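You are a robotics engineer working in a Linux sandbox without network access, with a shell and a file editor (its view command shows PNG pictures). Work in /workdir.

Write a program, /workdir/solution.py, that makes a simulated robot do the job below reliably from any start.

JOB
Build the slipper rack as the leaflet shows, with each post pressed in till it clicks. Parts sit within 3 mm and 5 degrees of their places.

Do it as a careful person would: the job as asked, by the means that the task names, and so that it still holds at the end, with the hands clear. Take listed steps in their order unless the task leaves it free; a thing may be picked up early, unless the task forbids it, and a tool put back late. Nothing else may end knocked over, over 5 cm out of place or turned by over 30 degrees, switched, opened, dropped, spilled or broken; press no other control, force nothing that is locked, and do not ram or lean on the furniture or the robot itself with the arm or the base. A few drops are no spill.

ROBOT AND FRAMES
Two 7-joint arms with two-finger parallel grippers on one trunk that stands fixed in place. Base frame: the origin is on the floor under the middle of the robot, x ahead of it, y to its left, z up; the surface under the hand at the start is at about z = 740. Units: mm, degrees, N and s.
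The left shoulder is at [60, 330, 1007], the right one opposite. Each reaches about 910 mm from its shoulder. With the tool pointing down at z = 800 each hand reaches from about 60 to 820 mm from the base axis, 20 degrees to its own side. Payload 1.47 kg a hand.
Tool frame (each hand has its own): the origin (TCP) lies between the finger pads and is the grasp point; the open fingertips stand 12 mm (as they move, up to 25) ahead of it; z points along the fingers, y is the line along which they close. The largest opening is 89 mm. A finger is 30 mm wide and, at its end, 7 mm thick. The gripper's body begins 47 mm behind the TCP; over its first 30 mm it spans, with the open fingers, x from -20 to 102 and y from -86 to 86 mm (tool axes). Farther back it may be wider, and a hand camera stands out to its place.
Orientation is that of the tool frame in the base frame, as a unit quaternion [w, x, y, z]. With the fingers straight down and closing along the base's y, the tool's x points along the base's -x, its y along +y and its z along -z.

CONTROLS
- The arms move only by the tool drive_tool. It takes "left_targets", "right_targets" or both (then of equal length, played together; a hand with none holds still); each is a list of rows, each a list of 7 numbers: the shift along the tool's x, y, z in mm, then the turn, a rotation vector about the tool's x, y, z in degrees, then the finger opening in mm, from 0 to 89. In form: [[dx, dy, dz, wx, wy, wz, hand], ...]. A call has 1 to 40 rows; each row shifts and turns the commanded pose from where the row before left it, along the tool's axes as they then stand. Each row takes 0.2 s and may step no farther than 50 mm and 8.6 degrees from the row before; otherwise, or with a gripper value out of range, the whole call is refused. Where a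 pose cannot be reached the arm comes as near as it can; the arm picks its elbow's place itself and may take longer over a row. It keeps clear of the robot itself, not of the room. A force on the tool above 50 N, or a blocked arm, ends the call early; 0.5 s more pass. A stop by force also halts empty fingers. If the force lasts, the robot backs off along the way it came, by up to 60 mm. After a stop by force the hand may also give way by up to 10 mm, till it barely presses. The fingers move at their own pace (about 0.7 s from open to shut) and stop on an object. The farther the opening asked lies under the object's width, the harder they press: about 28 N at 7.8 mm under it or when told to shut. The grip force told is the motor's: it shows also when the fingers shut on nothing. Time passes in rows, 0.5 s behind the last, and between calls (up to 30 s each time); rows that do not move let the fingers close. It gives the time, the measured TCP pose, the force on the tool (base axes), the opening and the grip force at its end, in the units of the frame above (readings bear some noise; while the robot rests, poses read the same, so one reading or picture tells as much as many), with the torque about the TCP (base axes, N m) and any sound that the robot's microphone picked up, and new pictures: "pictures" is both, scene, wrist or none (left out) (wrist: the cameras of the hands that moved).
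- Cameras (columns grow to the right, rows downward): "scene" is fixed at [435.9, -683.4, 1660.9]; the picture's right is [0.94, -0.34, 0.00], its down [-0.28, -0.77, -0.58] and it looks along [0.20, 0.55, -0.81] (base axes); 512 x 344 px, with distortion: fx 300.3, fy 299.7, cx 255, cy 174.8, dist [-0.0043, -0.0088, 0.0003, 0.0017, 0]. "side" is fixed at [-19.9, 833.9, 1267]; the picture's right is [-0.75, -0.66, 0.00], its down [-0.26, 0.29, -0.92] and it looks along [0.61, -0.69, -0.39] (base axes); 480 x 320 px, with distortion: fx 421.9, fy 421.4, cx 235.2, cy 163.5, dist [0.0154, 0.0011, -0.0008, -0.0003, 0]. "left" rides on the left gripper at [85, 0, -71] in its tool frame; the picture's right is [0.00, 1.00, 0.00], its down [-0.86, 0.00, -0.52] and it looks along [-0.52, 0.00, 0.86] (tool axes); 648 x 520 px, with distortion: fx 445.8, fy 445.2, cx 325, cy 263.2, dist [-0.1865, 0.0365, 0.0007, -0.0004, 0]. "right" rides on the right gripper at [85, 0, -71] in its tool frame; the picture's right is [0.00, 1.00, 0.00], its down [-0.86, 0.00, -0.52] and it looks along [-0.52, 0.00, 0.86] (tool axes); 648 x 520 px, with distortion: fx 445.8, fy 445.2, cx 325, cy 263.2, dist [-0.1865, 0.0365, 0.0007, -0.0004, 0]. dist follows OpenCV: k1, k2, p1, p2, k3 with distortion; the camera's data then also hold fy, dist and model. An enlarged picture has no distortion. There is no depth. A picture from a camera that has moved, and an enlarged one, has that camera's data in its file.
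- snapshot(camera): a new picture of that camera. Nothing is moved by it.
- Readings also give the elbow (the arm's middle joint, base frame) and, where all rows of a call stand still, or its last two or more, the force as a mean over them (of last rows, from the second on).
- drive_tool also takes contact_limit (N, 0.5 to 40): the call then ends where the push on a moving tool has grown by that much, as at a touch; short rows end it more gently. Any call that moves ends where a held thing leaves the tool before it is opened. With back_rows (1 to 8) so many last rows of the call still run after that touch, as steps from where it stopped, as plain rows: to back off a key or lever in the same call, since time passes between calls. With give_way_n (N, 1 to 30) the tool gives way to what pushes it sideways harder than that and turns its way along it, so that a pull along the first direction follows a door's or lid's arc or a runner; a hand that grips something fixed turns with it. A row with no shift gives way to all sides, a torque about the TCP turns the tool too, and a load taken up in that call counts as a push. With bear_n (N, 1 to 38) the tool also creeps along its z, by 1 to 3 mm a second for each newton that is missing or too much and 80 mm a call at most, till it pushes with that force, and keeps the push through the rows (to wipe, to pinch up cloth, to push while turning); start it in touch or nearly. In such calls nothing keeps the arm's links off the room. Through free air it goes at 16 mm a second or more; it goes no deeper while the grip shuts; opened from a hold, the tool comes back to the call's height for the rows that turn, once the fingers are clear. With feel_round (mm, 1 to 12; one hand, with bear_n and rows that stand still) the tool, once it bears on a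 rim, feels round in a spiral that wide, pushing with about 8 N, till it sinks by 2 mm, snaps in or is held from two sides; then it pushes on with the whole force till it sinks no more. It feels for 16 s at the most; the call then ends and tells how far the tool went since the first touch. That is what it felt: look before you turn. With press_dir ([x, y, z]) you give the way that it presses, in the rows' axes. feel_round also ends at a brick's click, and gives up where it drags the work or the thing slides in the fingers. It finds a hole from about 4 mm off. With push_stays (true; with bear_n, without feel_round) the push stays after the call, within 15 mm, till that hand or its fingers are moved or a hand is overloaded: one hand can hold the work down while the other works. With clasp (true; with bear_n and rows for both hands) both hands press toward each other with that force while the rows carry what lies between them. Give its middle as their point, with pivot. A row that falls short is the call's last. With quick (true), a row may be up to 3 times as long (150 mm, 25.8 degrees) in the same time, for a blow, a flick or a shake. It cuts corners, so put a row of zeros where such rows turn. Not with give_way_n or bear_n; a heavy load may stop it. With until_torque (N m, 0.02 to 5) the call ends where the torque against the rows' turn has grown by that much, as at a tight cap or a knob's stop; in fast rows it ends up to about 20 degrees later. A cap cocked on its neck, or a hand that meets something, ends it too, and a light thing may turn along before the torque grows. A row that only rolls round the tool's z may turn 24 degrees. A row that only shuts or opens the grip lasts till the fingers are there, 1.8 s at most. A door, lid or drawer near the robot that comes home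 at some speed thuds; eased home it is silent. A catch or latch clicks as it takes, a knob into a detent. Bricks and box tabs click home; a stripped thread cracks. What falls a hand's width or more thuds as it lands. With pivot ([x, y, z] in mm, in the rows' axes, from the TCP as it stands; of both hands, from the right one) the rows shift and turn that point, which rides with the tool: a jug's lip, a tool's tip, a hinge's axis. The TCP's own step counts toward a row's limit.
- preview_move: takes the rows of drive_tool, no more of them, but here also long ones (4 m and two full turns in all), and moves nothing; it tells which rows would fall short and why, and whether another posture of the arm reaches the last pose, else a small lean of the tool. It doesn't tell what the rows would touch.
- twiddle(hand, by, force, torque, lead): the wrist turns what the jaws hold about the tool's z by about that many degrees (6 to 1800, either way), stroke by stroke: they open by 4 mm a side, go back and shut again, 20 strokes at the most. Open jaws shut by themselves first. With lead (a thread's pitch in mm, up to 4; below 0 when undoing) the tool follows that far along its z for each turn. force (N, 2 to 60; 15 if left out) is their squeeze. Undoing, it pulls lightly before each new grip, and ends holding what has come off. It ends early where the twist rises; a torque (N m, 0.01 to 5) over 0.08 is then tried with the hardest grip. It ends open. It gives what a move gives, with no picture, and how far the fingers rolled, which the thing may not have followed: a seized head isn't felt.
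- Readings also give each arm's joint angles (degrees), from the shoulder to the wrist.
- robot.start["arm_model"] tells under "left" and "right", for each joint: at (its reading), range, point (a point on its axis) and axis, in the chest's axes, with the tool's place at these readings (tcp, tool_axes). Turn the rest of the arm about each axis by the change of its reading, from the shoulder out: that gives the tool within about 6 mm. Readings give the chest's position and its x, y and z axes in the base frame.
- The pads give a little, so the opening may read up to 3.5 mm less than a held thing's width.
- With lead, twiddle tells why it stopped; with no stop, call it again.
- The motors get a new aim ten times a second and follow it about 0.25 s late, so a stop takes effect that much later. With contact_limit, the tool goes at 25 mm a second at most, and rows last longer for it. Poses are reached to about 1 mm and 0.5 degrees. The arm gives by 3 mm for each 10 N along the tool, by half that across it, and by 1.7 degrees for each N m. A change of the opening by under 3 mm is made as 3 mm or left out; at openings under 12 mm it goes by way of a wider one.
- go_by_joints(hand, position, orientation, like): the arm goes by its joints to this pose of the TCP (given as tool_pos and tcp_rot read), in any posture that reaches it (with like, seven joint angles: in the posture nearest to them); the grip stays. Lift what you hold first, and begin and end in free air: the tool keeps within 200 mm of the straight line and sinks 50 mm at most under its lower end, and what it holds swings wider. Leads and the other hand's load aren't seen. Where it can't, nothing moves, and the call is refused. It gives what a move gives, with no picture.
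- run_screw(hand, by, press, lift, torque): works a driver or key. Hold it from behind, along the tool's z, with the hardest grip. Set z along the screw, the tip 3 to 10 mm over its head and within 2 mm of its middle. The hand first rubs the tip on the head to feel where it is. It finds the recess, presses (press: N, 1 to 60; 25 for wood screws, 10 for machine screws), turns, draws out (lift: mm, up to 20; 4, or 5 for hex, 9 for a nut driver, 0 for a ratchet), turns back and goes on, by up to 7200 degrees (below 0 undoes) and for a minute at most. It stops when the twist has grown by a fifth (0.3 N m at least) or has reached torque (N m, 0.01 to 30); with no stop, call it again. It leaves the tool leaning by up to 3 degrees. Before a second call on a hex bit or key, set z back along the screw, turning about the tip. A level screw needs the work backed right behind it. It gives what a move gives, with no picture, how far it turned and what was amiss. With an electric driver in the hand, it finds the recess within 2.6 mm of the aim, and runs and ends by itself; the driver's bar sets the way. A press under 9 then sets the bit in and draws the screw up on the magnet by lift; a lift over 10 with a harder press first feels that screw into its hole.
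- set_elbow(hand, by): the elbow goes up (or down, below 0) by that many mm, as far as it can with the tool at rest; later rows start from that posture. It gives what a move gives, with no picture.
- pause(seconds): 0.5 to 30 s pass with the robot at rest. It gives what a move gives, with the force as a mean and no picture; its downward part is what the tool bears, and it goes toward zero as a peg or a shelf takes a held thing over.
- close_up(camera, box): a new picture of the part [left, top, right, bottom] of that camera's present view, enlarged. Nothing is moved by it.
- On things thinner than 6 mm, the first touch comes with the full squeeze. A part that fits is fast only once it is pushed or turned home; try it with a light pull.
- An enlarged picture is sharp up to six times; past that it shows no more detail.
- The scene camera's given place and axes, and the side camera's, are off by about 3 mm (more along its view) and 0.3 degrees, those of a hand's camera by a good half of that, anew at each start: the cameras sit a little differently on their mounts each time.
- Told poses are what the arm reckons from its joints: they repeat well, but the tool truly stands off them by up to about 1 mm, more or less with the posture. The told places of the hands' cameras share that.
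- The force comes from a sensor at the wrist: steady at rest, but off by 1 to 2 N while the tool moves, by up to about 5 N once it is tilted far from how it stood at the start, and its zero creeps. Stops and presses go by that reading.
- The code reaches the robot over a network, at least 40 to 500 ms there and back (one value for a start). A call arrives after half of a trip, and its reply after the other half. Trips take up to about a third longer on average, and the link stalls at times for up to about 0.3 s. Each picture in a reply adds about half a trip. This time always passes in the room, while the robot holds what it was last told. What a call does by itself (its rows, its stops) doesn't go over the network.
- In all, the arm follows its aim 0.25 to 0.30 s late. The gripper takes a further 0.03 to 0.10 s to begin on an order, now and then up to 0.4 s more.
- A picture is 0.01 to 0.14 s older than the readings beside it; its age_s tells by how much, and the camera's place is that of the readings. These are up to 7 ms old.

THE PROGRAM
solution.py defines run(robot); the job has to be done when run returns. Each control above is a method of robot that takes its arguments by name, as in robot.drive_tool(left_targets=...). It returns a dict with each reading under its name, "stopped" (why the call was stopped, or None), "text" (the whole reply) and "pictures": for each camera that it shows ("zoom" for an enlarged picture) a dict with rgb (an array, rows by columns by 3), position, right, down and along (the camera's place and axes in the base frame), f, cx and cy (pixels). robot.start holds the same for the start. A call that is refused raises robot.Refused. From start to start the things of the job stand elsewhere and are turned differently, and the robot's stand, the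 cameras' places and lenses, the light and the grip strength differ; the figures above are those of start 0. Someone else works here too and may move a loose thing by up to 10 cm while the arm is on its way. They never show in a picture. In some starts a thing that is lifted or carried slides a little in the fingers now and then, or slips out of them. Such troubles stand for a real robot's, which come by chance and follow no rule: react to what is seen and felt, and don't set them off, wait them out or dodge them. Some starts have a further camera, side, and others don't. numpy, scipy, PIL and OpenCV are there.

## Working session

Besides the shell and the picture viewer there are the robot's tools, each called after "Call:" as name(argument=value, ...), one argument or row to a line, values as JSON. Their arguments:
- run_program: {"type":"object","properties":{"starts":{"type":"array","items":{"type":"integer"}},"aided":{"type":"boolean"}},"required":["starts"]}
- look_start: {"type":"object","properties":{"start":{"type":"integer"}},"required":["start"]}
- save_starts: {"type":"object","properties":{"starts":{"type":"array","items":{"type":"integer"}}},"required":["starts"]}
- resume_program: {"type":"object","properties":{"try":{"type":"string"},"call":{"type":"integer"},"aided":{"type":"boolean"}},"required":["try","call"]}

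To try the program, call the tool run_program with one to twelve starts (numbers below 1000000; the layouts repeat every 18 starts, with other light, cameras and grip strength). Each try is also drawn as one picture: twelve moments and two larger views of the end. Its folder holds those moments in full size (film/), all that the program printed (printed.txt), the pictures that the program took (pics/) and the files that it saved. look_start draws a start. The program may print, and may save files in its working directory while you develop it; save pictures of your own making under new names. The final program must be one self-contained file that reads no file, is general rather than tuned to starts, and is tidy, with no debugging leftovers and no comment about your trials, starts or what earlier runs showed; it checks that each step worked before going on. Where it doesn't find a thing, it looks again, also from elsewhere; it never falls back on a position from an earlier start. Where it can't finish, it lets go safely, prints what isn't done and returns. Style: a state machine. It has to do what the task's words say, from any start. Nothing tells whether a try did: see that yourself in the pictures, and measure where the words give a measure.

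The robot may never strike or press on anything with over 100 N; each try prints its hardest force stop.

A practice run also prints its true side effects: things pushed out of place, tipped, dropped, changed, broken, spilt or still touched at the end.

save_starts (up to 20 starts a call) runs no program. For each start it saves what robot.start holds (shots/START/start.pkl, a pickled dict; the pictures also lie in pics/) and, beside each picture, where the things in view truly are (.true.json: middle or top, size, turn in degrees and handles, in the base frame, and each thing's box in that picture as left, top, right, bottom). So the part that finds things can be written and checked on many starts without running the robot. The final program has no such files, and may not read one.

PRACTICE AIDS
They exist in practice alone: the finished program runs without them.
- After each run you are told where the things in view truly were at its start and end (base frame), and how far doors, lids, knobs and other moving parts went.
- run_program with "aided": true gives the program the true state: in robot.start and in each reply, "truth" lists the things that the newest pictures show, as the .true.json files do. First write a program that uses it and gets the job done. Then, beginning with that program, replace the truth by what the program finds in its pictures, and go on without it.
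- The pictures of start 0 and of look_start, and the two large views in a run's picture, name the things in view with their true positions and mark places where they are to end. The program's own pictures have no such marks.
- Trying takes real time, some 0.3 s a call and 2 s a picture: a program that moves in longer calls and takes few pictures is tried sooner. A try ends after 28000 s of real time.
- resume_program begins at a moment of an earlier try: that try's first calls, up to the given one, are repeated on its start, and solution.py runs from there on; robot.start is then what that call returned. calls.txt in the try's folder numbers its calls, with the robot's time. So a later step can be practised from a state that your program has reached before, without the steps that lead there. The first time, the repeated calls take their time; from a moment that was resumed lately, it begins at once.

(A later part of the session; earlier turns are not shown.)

```bash
cd /workdir && cat src/g_builder.py
```

```text
# ---------------------------------------------------------------------------------------------
# The job, as a state machine: each state is a method that returns the next one
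# ---------------------------------------------------------------------------------------------

SURVEY_EYES = {"right": [(610, -420, 1260), (610, -140, 1260)],
               "left": [(580, 170, 1260), (570, 530, 1260), (800, 420, 1200)]}
SURVEY_SHIFTS = [(0, 0, 0), (-70, 90, 0), (60, -90, -20)]
RACK_COLOURS = ["black", "teal", "pink", "cap"]
HOVER = 12.0            # of a part over its seat
PRESS_FORCES = (16, 26, 32, 38, 38, 38)     # on a post, one after the other until it clicks
MOST_TRIES = 4          # at seating a part, before it is put back
MOST_TROUBLES = 16      # since the last part was built in


def first_of(results):
    return next(filter(None, results), None)


class Builder:
    def __init__(self, robot):
        self.left, self.right = Arm(robot, "left"), Arm(robot, "right")
        self.table = None
        self.base = None
        self.site = None        # where the base is to stand
        self.fixtures = []
        self.loose = []
        self.strays = []        # loose parts that may lie any way
        self.built = {}         # the part in each filled place
        self.unpressed = []     # parts that are in their places, but not known to be home
        self.move = None
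        self.failed_grasps = []
        self.calibrated = False
        self.unsure = False     # whether the table has to be looked over again
        self.troubles = 0

    def run(self, state):
        while state:
            try:
                state = state()
            except Trouble as trouble:
                state = self.recover(trouble)

    # What is where

    def rack(self):
        return [self.base, *self.built.values()] if self.base else []

    def bodies(self, without=None):
        return [body for body in (*self.fixtures, *self.loose, *self.rack()) if body is not without]

    def others(self):
        return self.bodies(self.move.part)

    def ready(self, *shapes):
        return [part for part in self.loose if part.shape in shapes and part not in self.strays]

    def wanted(self, shape):
        return sum(place.shape is shape and place not in self.built for place in PLACES)

    def missing(self, shape):
        return max(0, self.wanted(shape) - sum(part.shape is shape for part in self.loose))

    def next_places(self):
        """The free places of the first step that is not done."""
        return first_of([place for place in step if place not in self.built] for step in STEPS) or []

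    def slots(self, shape):
        fixture, slots = (self.fixtures[0], HOLDER_SLOTS) if shape is POST else (self.fixtures[1], CRADLE_SLOTS)
        return [fixture.pose @ Pose(slot) for slot in slots]

    def free_slots(self, shape):
        return [slot for slot in self.slots(shape)
                if all(length(part.pose.p - slot.p) > 25 for part in self.ready(shape))]

    def arm_for(self, shape):
        return self.right if shape is ROD else self.left

    def shift_rack(self, motion):
        for body in self.rack():
            body.pose = motion @ body.pose

    def use(self, arm):
        """Gets the other arm out of the way."""
        (self.right if arm is self.left else self.left).park(self.bodies())
        return arm

    def go_on(self):
        if self.unsure:
            return self.survey
        if self.move and self.move.part in self.unpressed:
            return self.press
        if self.strays:
            return self.tidy
        return self.choose if self.built else self.arrange

    def once_more(self, state):
        """Goes to a state that makes up for a mishap, unless there have been too many."""
        self.troubles += 1
        return state if self.troubles <= MOST_TROUBLES else self.give_up

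    # States that prepare the work

    def survey(self):
        """Looks over the whole table, from other spots after each trouble, and finds the kit."""
        shift = SURVEY_SHIFTS[self.troubles % len(SURVEY_SHIFTS)]
        views = []
        for arm in (self.right, self.left):
            self.use(arm).park(self.bodies())
            views += [arm.look_from(eye_at(np.add(eye, shift)), self.bodies(), OPEN) for eye in SURVEY_EYES[arm.side]]
        self.take_stock(views)
        missing = [shape.name for shape in TOPS if self.missing(shape)]
        if missing and self.troubles < len(SURVEY_SHIFTS):
            raise Trouble(f"a {missing[0]} is not to be seen")
        self.unsure = False
        return self.go_on

    def take_stock(self, views):
        top = TopView(views, 18)
        if not self.built:
            self.table = TopView(views, 0).table()
        self.take_stock_of_rack(views, top)
        if not self.built:
            holders = find(views, top, HOLDER, "wood", self.table, 1, 0.4)
            rows = find(views, top, ROD_ROW, "steel", self.table, 1, 0.5)
            if not (holders and rows):
                raise Trouble("the posts and rods are not to be seen")
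            self.fixtures = [holders[0], Body(CRADLE, rows[0].pose)]
        posts, rods = ([Body(shape, slot) for slot in self.slots(shape)] for shape in (POST, ROD))
        disturbed = self.loose and self.troubles
        untouched = [part for part in self.ready(*TOPS) if not (self.move and part is self.move.part)]
        self.loose = [post for post in posts if presence(views, post, "cap", self.rack()) > 0.95]
        self.loose += [rod for rod in rods if presence(views, Body(ROD_SHINE, rod.pose), "steel", self.rack()) > 0.5]
        blanked = [view.without([*self.rack(), *self.loose]) for view in views]
        top = TopView(blanked, 18)
        for shape in SIDE_PIECES:
            self.loose += find(blanked, top, shape, shape.name, self.table, self.wanted(shape), 0.5)
        if not self.built:
            self.fixtures += find_leaflet(views, self.table, self.bodies())
        shifted = [part for part in self.loose if part.shape is not POST and not any(
            other.shape is part.shape and length(other.pose.p - part.pose.p) < 6 for other in untouched)]
        self.strays = shifted if disturbed else []
        for shape in filter(self.missing, TOPS):
            known = [body for body in self.bodies() if body.shape not in (HOLDER, CRADLE)]
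            found = find_lying(TopView([view.without(known) for view in views], 18), shape, self.table,
                               self.missing(shape))
            self.loose += found
            self.strays += found

    def take_stock_of_rack(self, views, top):
        found = [base.pose for base in find(views, top, BASE, "black", self.table, 1, 0.3 if self.built else 0.6)]
        if not self.built and found:
            self.base = Body(BASE, found[0])
            return
        if self.built:
            last = self.base.pose
            for pose in (last, *(level(pose.p, last.yaw + wrap(pose.yaw - last.yaw, 180)) for pose in found)):
                rack = [body.moved(pose @ last.inverse()) for body in self.rack()]
                fit = Fit(best_views(views, pose.p), rack, RACK_COLOURS, pose, FLAT)
                if fit.good(0.45):
                    self.shift_rack(fit.pose @ last.inverse())
                    return
        raise Trouble("the base is not to be seen")

    def arrange(self):
        """Clears a site that both arms reach, and takes the base there."""
        if self.site is None:
            movable = [piece for piece in self.ready(*SIDE_PIECES) if can_take(self.left, piece, self.bodies())]
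            fixed = [body for body in self.bodies(self.base) if body not in movable]
            self.site = choose_site(self.left, self.right, self.table, self.base, fixed, movable)
        base = Body(BASE, self.site)
        rack = [base, *(place.moved(self.site) for place in PLACES)]
        for piece in self.ready(*SIDE_PIECES):
            in_the_way = (footprint([piece], 14) & footprint([base], 0)).any()
            if in_the_way or can_take(self.left, piece, [piece]) and not can_take(self.left, piece, [piece, *rack]):
                self.move = self.plan_aside(piece)
                if self.move:
                    return self.locate
                if in_the_way:
                    self.site = None
                    raise Trouble(f"a {piece.shape.name} is in the base's way")
        off = self.site.inverse() @ self.base.pose
        if length(off.p) > 14 or abs(wrap(off.yaw, 180)) > 5:
            for arm in (self.left, self.right):
                self.move = plan_move(arm, self.base, grasps(self.base), alike(BASE, self.site), self.bodies(self.base))
                if self.move:
                    return self.locate
            self.site = None
            raise Trouble("the base cannot be taken to its site")
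        return self.choose if self.calibrated else self.calibrate

    def spare_poses(self, part):
        """Lists of poses in which a part may be laid aside as it lies, the best list first."""
        if part.shape is ROD:
            return [alike(ROD, slot) for slot in self.free_slots(ROD)]
        site = self.base.pose if self.built else self.site or self.base.pose
        taken = [*self.bodies(part), Body(Shape("site", [Box((-205, 205), (-130, 130), (0, 1))]), site)]
        ways = [lying(part.shape, turn(90 * Y if part.shape is POST else roll_of(part) * X))]
        if part.shape is POST and not has_fallen(part):
            ways = alike(POST, lying(POST, turn(30 * Y)))
        return [[spot @ level((0, 0, 0), yaw) @ way for yaw in (0, 180) for way in ways]
                for spot in spare_spots(self.left, self.table, taken, site)]

    def plan_aside(self, part, suits=None):
        """The move that lays a part aside, with the usual grasp if it can."""
        choices = [list(odd_grasps(part, self.failed_grasps))]
        if part not in self.strays:
            choices.insert(0, list(grasps(part)))
        return first_of(plan_move(self.arm_for(part.shape), part, options, goals, self.bodies(part), suits)
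                        for options, goals in itertools.product(choices, self.spare_poses(part)))

    def plan_into_rack(self, part):
        for place in self.next_places():
            move = plan_move(self.arm_for(part.shape), part, grasps(part, part.shape not in SIDE_PIECES),
                             alike(part.shape, self.base.pose @ place.pose), self.bodies(part))
            if move:
                move.place, move.goal = place, self.base.pose.inverse() @ move.goal
                return move
        return None

    def calibrate(self):
        """Works out how the hands' cameras sit, from views of the base from all round."""
        middle = self.base.pose.p
        for arm in (self.left, self.right):
            self.use(arm)
            outward = arm.outward(middle)
            poses = [Pose(middle + 70 * direction(outward + twist) + height * Z, hand_frame(outward + twist))
                     for twist, height in ((-100, 250), (0, 170), (100, 250))]
            poses += [eye_at(middle + height * Z, outward) for height in (300, 480)]
            views = [arm.look_from(pose, self.bodies(), OPEN) for pose in poses]
            calibration, share = calibrate(views, self.base.pose)
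            if share < 0.6:
                raise Trouble("the base is not where it was")
            arm.calibration = calibration
        self.calibrated = True
        return self.survey

    def choose(self):
        """Picks the next place to fill, in the leaflet's order, and the part and the grasp for it."""
        if not self.next_places():
            return self.inspect
        shape = self.next_places()[0].shape
        parts = sorted(self.ready(shape), key=self.urgency)
        self.move = first_of(map(self.plan_into_rack, parts))
        if self.move:
            return self.find_rack
        self.move = first_of(map(self.plan_aside, parts if shape in SIDE_PIECES else ()))
        return self.locate if self.move else self.drag

    def urgency(self, part):
        """Lowest for the parts that would hinder the next steps most."""
        hindered = [piece.pose.p for piece in self.loose if piece.shape is TEAL and part.shape is POST]
        return min([length(part.pose.p - self.base.pose.p) - 100, *(length(part.pose.p - p) for p in hindered)])

    # States that move one part

    def find_rack(self):
        """Measures the rack, which pressing shifts, with the hand turned as it will bring the part."""
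        move, arm = self.move, self.use(self.move.arm)
        hand = self.base.pose @ move.goal @ move.hold.inverse()
        top = skins(self.rack())[:, 2].max()
        eye = backed_off(Pose(self.base.pose.p + (top - TABLE_Z) / 2 * Z, hand.R), 260)
        view = arm.look_from(eye.shifted(max(0, top + 130 - eye.p[2]) * Z), self.bodies(), open_for(move.part.shape))
        self.fit_rack(view, self.base.pose, (6, 6, 0, 0, 0, 2))
        return self.locate

    def fit_rack(self, view, frame, spreads, blockers=()):
        fit = Fit([view], self.rack(), RACK_COLOURS, frame, spreads, blockers, 14)
        if not (fit.good(0.4, 25) if blockers else fit.good(0.5)):
            raise Trouble("the rack is not where it was")
        self.shift_rack(fit.motion)

    def locate(self):
        """Measures the part from just above, with the hand turned as it will take it."""
        move, part = self.move, self.move.part
        arm = self.use(move.arm)
        grasp = part.pose @ move.grasp
        if part.shape is ROD:
            eye = self.over_rod_end(grasp, part.pose)
        elif part.shape is BASE:
            eye = grasp @ Pose((70, 0, -250))
        else:
            eye = backed_off(grasp, 55 if part.shape is POST else 75)
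        view = arm.look_from(eye, self.bodies(), open_for(part.shape))
        colours = {POST: ["wood", "cap"], ROD: ["steel"], BASE: ["black"], TEAL: ["teal"], PINK: ["pink"]}[part.shape]
        spreads = {POST: (3, 3, 0, 0, 0, 0.3), ROD: (0, 3, 0, 0, 0, 0.1)}.get(part.shape, FLAT)
        group = [part]
        if part.shape is POST:
            group = [body for body in (*self.fixtures, *self.loose) if body.shape in (HOLDER, POST)]
        looks = [Body(ROD_SHINE, part.pose)] if part.shape is ROD else group
        fit = Fit([view], looks, colours, part.pose, spreads, [body for body in self.bodies() if body not in group], 22)
        if not fit.good(0.4 if part.shape is POST else 0.5, 25):
            raise Trouble(f"the {part.shape.name} is not where it was")
        for body in group:
            body.pose = fit.motion @ body.pose
        if part.shape is ROD:
            part.pose = by_its_end(view, part.pose)
        if part.shape in SIDE_PIECES:
            contrast = notch_contrast([view], part.pose)
            if min(abs(contrast), notch_marks([view], part.pose, 0)) < NOTCHED or not fit.good(0.6):
                raise Trouble(f"the {part.shape.name} does not stand upright")
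            if contrast < 0:
                part.pose = part.pose @ level((0, 0, 0), 180)
< truncated lines 303-322 >
...ed_grasps.append(grasp.p)
            arm.set_grip(open_to_take(part))
            arm.slide(backed_off(arm.pose, 50))
            raise Trouble(f"the fingers did not get hold of the {part.shape.name}")
        arm.held = held
        arm.slide(arm.pose.shifted(40 * Z), step=8.0)
        if has_fallen(part) and can_hand_over(held) and abs(arm.opening - width_of(held)) < 1.5:
            return self.turn_over
        return self.align if move.place else self.set_down

    def set_down(self):
        """Stands the held part on the table, or back in its holder."""
        move, arm, part = self.move, self.move.arm, self.move.part
        goal = move.goal @ arm.held.pose.inverse()
        if part.shape not in (POST, ROD) and part not in self.strays:
            half = part.shape.skin[:, 0].max()
            view = arm.look_from(goal.shifted(goal.R @ (half - 75, 55, 0) + (half + 60) * Z), self.others())
            view = view.without([arm.held.moved(view.tool)], 25).without(self.others(), 8)
            if is_taken(view, Body(part.shape, move.goal), self.table):
                raise Trouble(f"something lies where the {part.shape.name} is to stand")
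        arm.travel(goal.shifted(55 * Z), self.others())
        if arm.feel(goal.shifted(8 * Z), 7, 4.0):
            arm.feel(goal.shifted(-3 * Z), 6, 1.5)
        if arm.pose.p[2] > goal.p[2] + (45 if part in self.strays else 12):
            raise Trouble(f"something is under the {part.shape.name}")
        part.pose = move.goal
        self.let_go(arm)
        return self.go_on

    @staticmethod
    def let_go(arm):
        opening, arm.held = open_for(arm.held.shape), None
        arm.set_grip(opening)
        arm.rise(45)

    def align(self):
        """Measures the held part and its seat in one picture, from close beside the seat."""
        move, arm, shape = self.move, self.move.arm, self.move.part.shape
        seat = self.base.pose @ move.goal
        hand = seat @ arm.held.pose.inverse()
        if shape is ROD:
            eye = self.over_rod_end(hand, seat)
        else:
            aside = hand.R[:, 1] * np.sign(hand.R[:, 1] @ (self.base.pose.p - seat.p)) * (-34 if shape is POST else 45)
            eye = hand.shifted(aside + (DEPTHS[shape] + HOVER + 4) * Z)
        view = arm.look_from(eye, self.others())
        self.fit_rack(view, Pose(seat.p, self.base.pose.R), (3, 3, 0, 0, 0, 0.3), [self.measure_held(arm, view)])
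        return self.insert

    def measure_held(self, arm, view):
        """Where the held part is. It may have slid in the fingers, the more so if it did not go in before."""
        shape = arm.held.shape
        if shape is not ROD:
            looks, colours = (POST_ENDS, ["cap", "bright"]) if shape is POST else (shape, [shape.name])
            slides, tilt = ((0, 10, 20), 3.0) if self.move.tries else ((0,), 0.3)
            guesses = [view.tool.shifted(-slide * Z) @ arm.held.pose for slide in slides]
            fits = [Fit([view], [Body(looks, pose)], colours, view.tool, (0.8, 0.5, 4, 0.15, tilt, 0.1), reach=30)
                    for pose in guesses]
            fit, pose = max(zip(fits, guesses), key=lambda result: result[0].share)
            if fit.good(0.4, 20):
                arm.held = Body(shape, view.tool.inverse() @ fit.motion @ pose)
        return arm.held.moved(view.tool)

    def insert(self):
        """Lowers the held part onto its seat, and lets the chamfers lead it in."""
        move, arm, shape = self.move, self.move.arm, self.move.part.shape
        seat = self.base.pose @ move.goal
        hand, depth = seat @ arm.held.pose.inverse(), DEPTHS[shape]
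        over = hand.shifted((depth + HOVER) * Z)
        arm.slide(Pose(np.r_[over.p[:2], max(over.p[2], arm.pose.p[2])], over.R), over, step=16.0)
        arm.slide(hand.shifted((depth + 6) * Z), step=3.0)
        arm.clicked = False
        arm.follow(arm.trace([hand.shifted((depth + 4) * Z), hand.shifted(-2 * Z)], 2.0), contact_limit=4)
        for _ in range(3):
            before = arm.pose.p[2]
            if before - hand.p[2] < 4:
                break
            arm.bear(9, 4)
            if before - arm.pose.p[2] < 0.5:
                break
        if shape is ROD and arm.pose.p[2] - hand.p[2] > 2:
            arm.wiggle(3 * seat.R[:, 0])
        if arm.force[2] > 3:
            arm.bear(1, 3)
        if arm.pose.p[2] - hand.p[2] > depth - 7 and shape is not ROD:
            arm.slide(over)
            move.tries += 1
            if move.tries < MOST_TRIES:
                return self.align
            raise Trouble(f"the {shape.name} does not go in")
        move.part.pose = seat
        self.loose.remove(move.part)
        self.strays = [part for part in self.strays if part is not move.part]
        self.built[move.place] = move.part
        self.unpressed.append(move.part)
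        self.let_go(arm)
        return self.press

    def take_out(self, place):
        """Counts the part in a place as loose again."""
        part = self.built.pop(place)
        self.unpressed = [other for other in self.unpressed if other is not part]
        self.loose.append(part)

    def press(self):
        """Presses the part home with the shut fingertips, a post until it clicks, and feels how high it stands."""
        move, arm, part = self.move, self.move.arm, self.move.part
        touch = plan_press(arm, part, self.bodies())
        arm.travel(touch.shifted(22 * Z), self.bodies(), SHUT)
        arm.slide(touch.shifted(12 * Z))
        unloaded = arm.force
        if arm.feel(touch.shifted(-6 * Z), 5, 1.5) and (arm.force - unloaded)[2] < 2:
            self.take_out(move.place)
            raise Trouble(f"the {part.shape.name} is not in its place")
        if part.shape is POST:
            for force in PRESS_FORCES:
                if not arm.clicked:
                    arm.bear(force, 5)
            if not arm.clicked:
                arm.call([np.r_[-Z @ arm.told.R, 0, 0, 0]] * 5)
        else:
            arm.bear(10, 5)
        proud = arm.pose.p[2] - touch.p[2]
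        arm.bear(1, 6 if part.shape is POST else 3)
        arm.rise(25)
        move.tries += 1
        if arm.clicked if part.shape is POST else proud < 3:
            self.unpressed.remove(part)
            self.troubles = 0
            return self.go_on
        if move.tries > MOST_TRIES:
            return self.choose if proud < 3 else self.give_up
        if proud < 3:
            return self.press
        self.take_out(move.place)
        part.pose = part.pose.shifted(proud * Z)
        return self.grasp

    # States after a trouble

    def recover(self, trouble):
        print(f"Trouble: {trouble}.")
        self.unsure = True
        return self.report if self.troubles > MOST_TROUBLES + 1 else self.once_more(self.withdraw)

    def withdraw(self):
        """Lifts a hand that is low. What it holds is put back, so that the table can be looked over again."""
        for arm in (self.left, self.right):
            if arm.pose.p[2] < 1050:
                arm.rise(60)
            if arm.held and arm is not self.move.arm:
                self.lay_down(arm)
        return self.put_back if self.move and self.move.arm.held else self.survey

    def lay_down(self, arm):
        """Lowers what a hand holds onto a free spot until it rests, and lets go of it."""
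        spot = freest_spot(arm, self.table, self.others())
        arm.cross(Pose(spot + 220 * Z, hand_frame(arm.outward(spot))), self.others())
        arm.feel(arm.pose.shifted((TABLE_Z - arm.pose.p[2]) * Z), 5, 5.0)
        self.let_go(arm)

    def put_back(self):
        """Takes the held part back. Where that keeps failing, it is left wherever it comes to rest, as a stray."""
        move, arm, part = self.move, self.move.arm, self.move.part
        if move.returns > 1 and part not in (self.base, *self.strays):
            self.strays.append(part)
        if part is self.base:
            spots = [move.home, *alike(BASE, self.site)]
        elif part not in self.strays:
            spots = [move.home, *(itertools.chain(*self.spare_poses(part)) if part.shape in SIDE_PIECES else ())]
        elif part.shape is POST and not has_fallen(part) and not move.returns:
            spots = [move.home]
        else:
            spots = [*itertools.chain(*self.spare_poses(part)), move.home]
        obstacles = skins(self.others())
        spots = [spot for spot in spots if can_release(arm, arm.held, spot, obstacles)] or spots
        move.place, move.goal = None, spots[move.returns % len(spots)]
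        move.returns += 1
        return self.set_down

    def tidy(self):
        """Takes a close look at each stray part, and sets out to lay it as it is wanted. A post waits for its turn."""
        for part in list(self.strays):
            if part.shape is POST and all(place.shape is not POST for place in self.next_places()):
                continue
            self.examine(part)
            if self.lies_ready(part):
                self.strays.remove(part)
                continue
            self.move = has_fallen(part) and self.plan_aside(part, can_hand_over) or self.plan_aside(part)
            if self.move:
                return self.once_more(self.grasp)
        return self.choose if self.built else self.arrange

    def drag(self):
        """Drags the next part, which cannot be grasped where it lies, into the open under the shut fingertips."""
        shape = self.next_places()[0].shape
        parts = [part for part in self.loose if part.shape is shape and (part in self.strays or shape in SIDE_PIECES)]
        for part, arm in itertools.product(parts, (self.left, self.right)):
            plan = plan_drag(arm, self.arm_for(shape), part, self.table, self.bodies(part))
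            if plan:
                touch, shift = plan
                self.use(arm).travel(touch.shifted(25 * Z), self.bodies(), SHUT)
                if not arm.feel(touch.shifted(-8 * Z), 4, 1.5):
                    arm.wipe(shift, 6)
                arm.rise(40)
                self.unsure = True
                return self.once_more(self.survey)
        raise Trouble(f"no {shape.name} can be taken to its place")

    def turn_over(self):
        """Sets a fallen part upright in the left hand: the right hand takes it by one end and passes it back."""
        left, right, part = self.left, self.right, self.move.part
        onward = self.plan_onward(part)
        (offering, taking), (retaking, giving) = plan_meeting(right, left.held, onward.hold)
        left.travel(offering, self.others())
        in_the_air = [Body(hand_shape(MEETING_OPENING), offering), left.held.moved(offering)]
        right.travel(backed_off(taking, 60), [*self.others(), *in_the_air], MEETING_OPENING)
        self.hand_over(left, right, taking, offering @ left.held.pose)
        left.slide(backed_off(retaking, 75))
        right.slide(giving)
        self.hand_over(right, left, retaking, retaking @ onward.hold)
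        self.move, part.pose = onward, onward.home
        right.park(self.others())
        return self.align if onward.place else self.put_back

    def plan_onward(self, part):
        """The move of a fallen part as if it had stood upright: a post in the holder, a side piece on the table."""
        if part.shape is POST:
            move = first_of(self.plan_into_rack(Body(POST, slot)) for slot in self.free_slots(POST))
            if not move:
                raise Trouble("no post can be taken to its place")
            move.part = part
            return move
        move, point = copy.copy(self.move), np.array(GRIPS[part.shape][0])
        move.hold = move.hold @ Pose(point, turn(-roll_of(part) * X)) @ Pose(-point)
        move.home = level(np.r_[(part.pose @ point)[:2], TABLE_Z], part.pose.yaw)
        return move

    @staticmethod
    def hand_over(giver, taker, grasp, pose):
        """Passes the part that is at a pose from one hand to the other."""
        shape = giver.held.shape
        taker.feel(grasp, 8, 4.0)
        taker.set_grip(SHUT)
        if taker.opening < GRIPS[shape][2] - 3:
            taker.set_grip(MEETING_OPENING)
            taker.slide(backed_off(grasp, 75))
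            raise Trouble(f"the {taker.side} hand did not get hold of the {shape.name}")
        taker.held, giver.held = Body(shape, grasp.inverse() @ pose), None
        giver.set_grip(MEETING_OPENING)
        giver.slide(backed_off(giver.pose, 75))

    def examine(self, part):
        arm, middle = self.use(self.arm_for(part.shape)), part.pose @ middle_of(part.shape)
        others = self.bodies(part)
        around = skins([part, *(body for body in others if body.shape in (BASE, *TOPS))])
        top = around[length((around - middle)[:, :2]) < 70, 2].max()
        eye = np.r_[middle[:2], top + (350 if part.shape is ROD else 250)]
        across = unit(np.cross(Z, long_axis(part)))
        views = [arm.look_from(eye_at(eye + side * 60 * across, arm.outward(middle)), self.bodies(), OPEN)
                 for side in SIGNS]
        part.pose = measure_stray(views, part, [body for body in others if body.shape not in (HOLDER, CRADLE)])

    def lies_ready(self, part):
        """Whether a part lies as it did in the kit; if so, it gets that very pose."""
        poses = [level(np.r_[part.pose.p[:2], TABLE_Z], part.pose.yaw)]
        if part.shape is ROD:
            slots = [slot @ Pose((np.clip((slot.inverse() @ part.pose.p)[0], -12, 12), 0, 0))
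                     for slot in self.free_slots(ROD)]
            poses = [pose for slot in slots for pose in alike(ROD, slot)]
        for pose in poses:
            if length(pose @ part.shape.skin - part.skin()).max() < 7:
                part.pose = pose
                return True
        return False

    # Ends

    def inspect(self):
        """Looks whether the top tier lies as it should."""
        arm = self.use(self.right)
        view = arm.look_from(eye_at(self.base.pose.p + 560 * Z, arm.outward(self.base.pose.p)), self.bodies(), OPEN)
        self.fit_rack(view, self.base.pose, FLAT)
        for place in STEPS[-1]:
            if presence([view], Body(ROD_SHINE, self.built[place].pose), "steel", ()) < 0.3:
                self.take_out(place)
                raise Trouble("a rod has left its place")
        return self.finish

    def give_up(self):
        for arm in (self.left, self.right):
            if arm.held:
                self.lay_down(arm)
        return self.finish

    def finish(self):
        for arm in (self.right, self.left):
            arm.park(self.bodies())
        return self.report

    def report(self):
        undone = [f"{self.wanted(shape)} x {shape.name} not in place" for shape in TOPS if self.wanted(shape)]
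        undone += [f"a {part.shape.name} not pressed home" for part in self.unpressed]
        print("Not done: " + ", ".join(undone) + "." if undone else "The rack is built.")


def run(robot):
    builder = Builder(robot)
    builder.run(builder.survey)
```

```bash
cd /workdir && ls runs/040_start132; tail -30 runs/040_start132/printed.txt; tail -c 600 solution.py; cat dev/x2.py; cat dev/devlog.py
```

```text
calls.txt
film.png
log.txt
printed.txt
solution.py
states.pkl
views.pkl
aim 0 0 peg -0.4 -0.3 15.7 F -0.3 -0.3 0.5 True
aim -1 0 peg -1.7 -0.1 8.1 F -0.2 0.2 0.2 False
aim -2 0 peg -2.1 0.2 8.8 F -0.0 -0.1 0.4 False
aim -3 0 peg -2.9 0.5 8.7 F 0.3 -0.1 0.2 False
aim -4 0 peg -3.0 0.1 9.1 F 1.3 0.5 0.2 False
aim -5 0 peg -4.1 0.2 9.4 F 2.0 0.5 1.2 False
aim -6 0 peg -5.2 -0.1 8.9 F 1.7 1.0 0.6 False
aim -7 0 peg -6.3 0.7 9.5 F 1.5 -0.3 0.8 False
aim -3 1.5 peg -2.4 0.9 16.9 F 0.2 -0.4 0.8 True
aim -3 -1.5 peg -3.6 -1.2 16.7 F -0.1 0.0 0.5 True
aim -3 3 peg -2.8 3.3 17.0 F 0.1 -0.2 0.8 True
aim -3 -3 peg -3.2 -3.3 17.1 F 0.3 -0.2 0.5 True
aim 1 0 peg 1.9 0.8 17.1 F 0.2 -0.4 0.9 True
aim 2 0 peg 2.6 0.1 17.2 F 0.1 -0.2 1.0 True
1\xfb\xf5\xf0u\x1b\xa7\x9d\xb2c\xb1qv?\xcaC\xfa\xbf]R\x9e\x7f\xed>c\xd7\xee\xc5\xce\xc5C\xfb?\\\xba}\xdf-\xc3\xb1\xcf\xdc\xbd\xe3\xb4\x9d\xbb\x16\x0f\xeb\xfft\xe2^\xbbw<\xe6?\x00\xbb\xf8\x87N')


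def experiment(b):
    # run until no strays are left and one more part is built
    choose=Builder.choose;seen={}
    def c(self):
        if not self.strays and not self.unpressed:
            seen.setdefault('n',len(self.built))
            if len(self.built)>seen['n']: return self.finish
        return choose(self)
    Builder.choose=c;b.troubles=min(b.troubles,2)
    b.run(getattr(b,_RESUME[1]))
def experiment(b):
    # run until no strays are left and one more part is built
    choose=Builder.choose;seen={}
    def c(self):
        if not self.strays and not self.unpressed:
            seen.setdefault('n',len(self.built))
            if len(self.built)>seen['n']: return self.finish
        return choose(self)
    Builder.choose=c;b.troubles=min(b.troubles,2)
    b.run(getattr(b,_RESUME[1]))
# ---- development logging ----
import pickle,re,time as _time,traceback
_LOG=open('log.txt','w');_V=[];_S={'t':0,'n':0,'state':''}
np.set_printoptions(precision=1,suppress=True,linewidth=200)
def log(*a): print(*a,file=_LOG,flush=True)
def _pp(P):
    h,l=heading_and_lean(P.R) if P.R[2,2]<0 else (P.yaw,turn_onto(Z,P.R[:,2]));return '%s h%.1f l%.1f'%(P.p,h,length(l))
_order=Arm.order
def order(self,control,**k):
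    def c(**kk):
        rep=control(**kk);_S['n']+=1;_S['t']=rep['t'];_S['rep']=rep;return rep
    try: return _order(self,c,**k)
    finally:
        rep=_S['rep']
        ex=[l[:42] if "force on the tool changed" in l else l[:260] for l in rep['text'].split('\n') if not l.startswith(('left_','right_','chest','t:','left joints','right joints')) and l.strip()]
        log('    #%d %s n%d'%(_S['n'],self.side[0],len(k.get(self.side+'_targets',()))),_pp(self.pose),'F',self.force,'w',self.opening,'J',*[round(x) for x in rep[self.side+'_joint angles']],ex or '')
Arm.order=order
_pres=presence
def presence(views,body,*a):
    r=_pres(views,body,*a);_S.setdefault('pres',[]).append('%s%.2f'%(body.shape.name[0],r));return r
_look=Arm.look
def look(self):
    v=_look(self);b=_S['B']
    _V.append(dict(state=_S['state'],side=self.side,pic=_S['rep']['pictures'][self.side],opening=round(self.opening),usual=self.table_colour,cal=(self.calibration.mount.p,self.calibration.mount.R,self.calibration.tilt),
        bodies=[(x.shape.name,x.pose.p,x.pose.R,x in b.rack(),b.move is not None and x is b.move.part) for x in b.bodies() if x.shape.name!='leaflet'],held=self.held and (self.held.shape.name,self.held.pose.p,self.held.pose.R),truth=_S['rep'].get('truth')))
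    v.index=len(_V)-1;return v
Arm.look=look
_fit=Fit.__init__
def fit(self,views,bodies,colours,*a,**k):
    _fit(self,views,bodies,colours,*a,**k)
    log('   fit v%s %s %s'%([getattr(v,'index',None) for v in views],bodies[0].shape.name,'+'.join(colours)),self.change,'share %.2f n %d'%(self.share,self.matched),_pp(self.pose))
Fit.__init__=fit
_cal=calibrate
def calibrate(views,base):
    c,s=_cal(views,base);log('   cal',c.mount.p,turn_vector(CAMERA_MOUNT.R.T@c.mount.R)*10,turn_vector(c.tilt)*10,'share %.2f'%s);return c,s
import io,base64,zlib
_ST=[]
def _names():
    d={k:v for k,v in globals().items() if isinstance(v,Shape)}
    d.update({'P%d'%i:p for i,p in enumerate(PLACES)});return d
def _dump(b):
    ids={id(v):k for k,v in _names().items()};ids[id(b.left.robot)]='robot'
    ids.update({id(v):'C'+k for k,v in globals().items() if isinstance(v,type) and v.__module__==__name__})
    class P(pickle.Pickler):
        def persistent_id(_,o): return ids.get(id(o))
    f=io.BytesIO();P(f,2).dump(b);return zlib.compress(f.getvalue())
def _load(data,robot):
    d=_names();d['robot']=robot
    class U(pickle.Unpickler):
        def persistent_load(_,k): return d[k] if k in d else globals()[k[1:]]
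    return U(io.BytesIO(zlib.decompress(data))).load()
def _wrap(name):
    f=getattr(Builder,name)
    def g(self,*a):
        if _S.get('pres'): log('   presence',*_S.pop('pres'))
        _S['state']=name;_S['B']=self;m=self.move
        if name!='recover': _ST.append((_S['n'],name,_dump(self)))
        log('>',name,'t',_S['t'],'call',_S['n'],*(a or ()),*([m.part.shape.name,m.part.pose.p,'->',m.goal.p] if m and name in('locate',) else []))
        return f(self,*a)
    setattr(Builder,name,g)
for _n in 'survey arrange calibrate choose locate grasp set_down align insert press recover finish search inspect give_up find_rack put_back withdraw report tidy turn_over drag'.split():
    if hasattr(Builder,_n): _wrap(_n)
_run=run
def run(robot):
    try:
        if '_RESUME' in globals():
            _S['n'],name,data=_RESUME;b=_load(data,robot);_S['B']=b;b.__dict__.setdefault('failed_grasps',[])
            if 'experiment' in globals(): experiment(b)
            else: b.run(getattr(b,name))
        else: _run(robot)
    except Exception: log(traceback.format_exc());print('CRASH',traceback.format_exc()[-300:])
    finally: pickle.dump(_V,open('views.pkl','wb'));pickle.dump(_ST,open('states.pkl','wb'))
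_ms=measure_stray
def measure_stray(views,part,others):
    p=_ms(views,part,others);b=Body(part.shape,p)
    log('   stray',part.shape.name,'mid',p@middle_of(part.shape),'axis',long_axis(b)*10,'roll',round(bearing(p.R[2,:0:-1])),'notch %.2f'%notch_contrast(views,p));return p
_lf=Arm.look_from
def look_from(self,pose,*a):
    v=_lf(self,pose,*a)
    if v.tool.p[2]-pose.p[2]>7: log('   eye raised',round(v.tool.p[2]-pose.p[2]))
    return v
Arm.look_from=look_from
```

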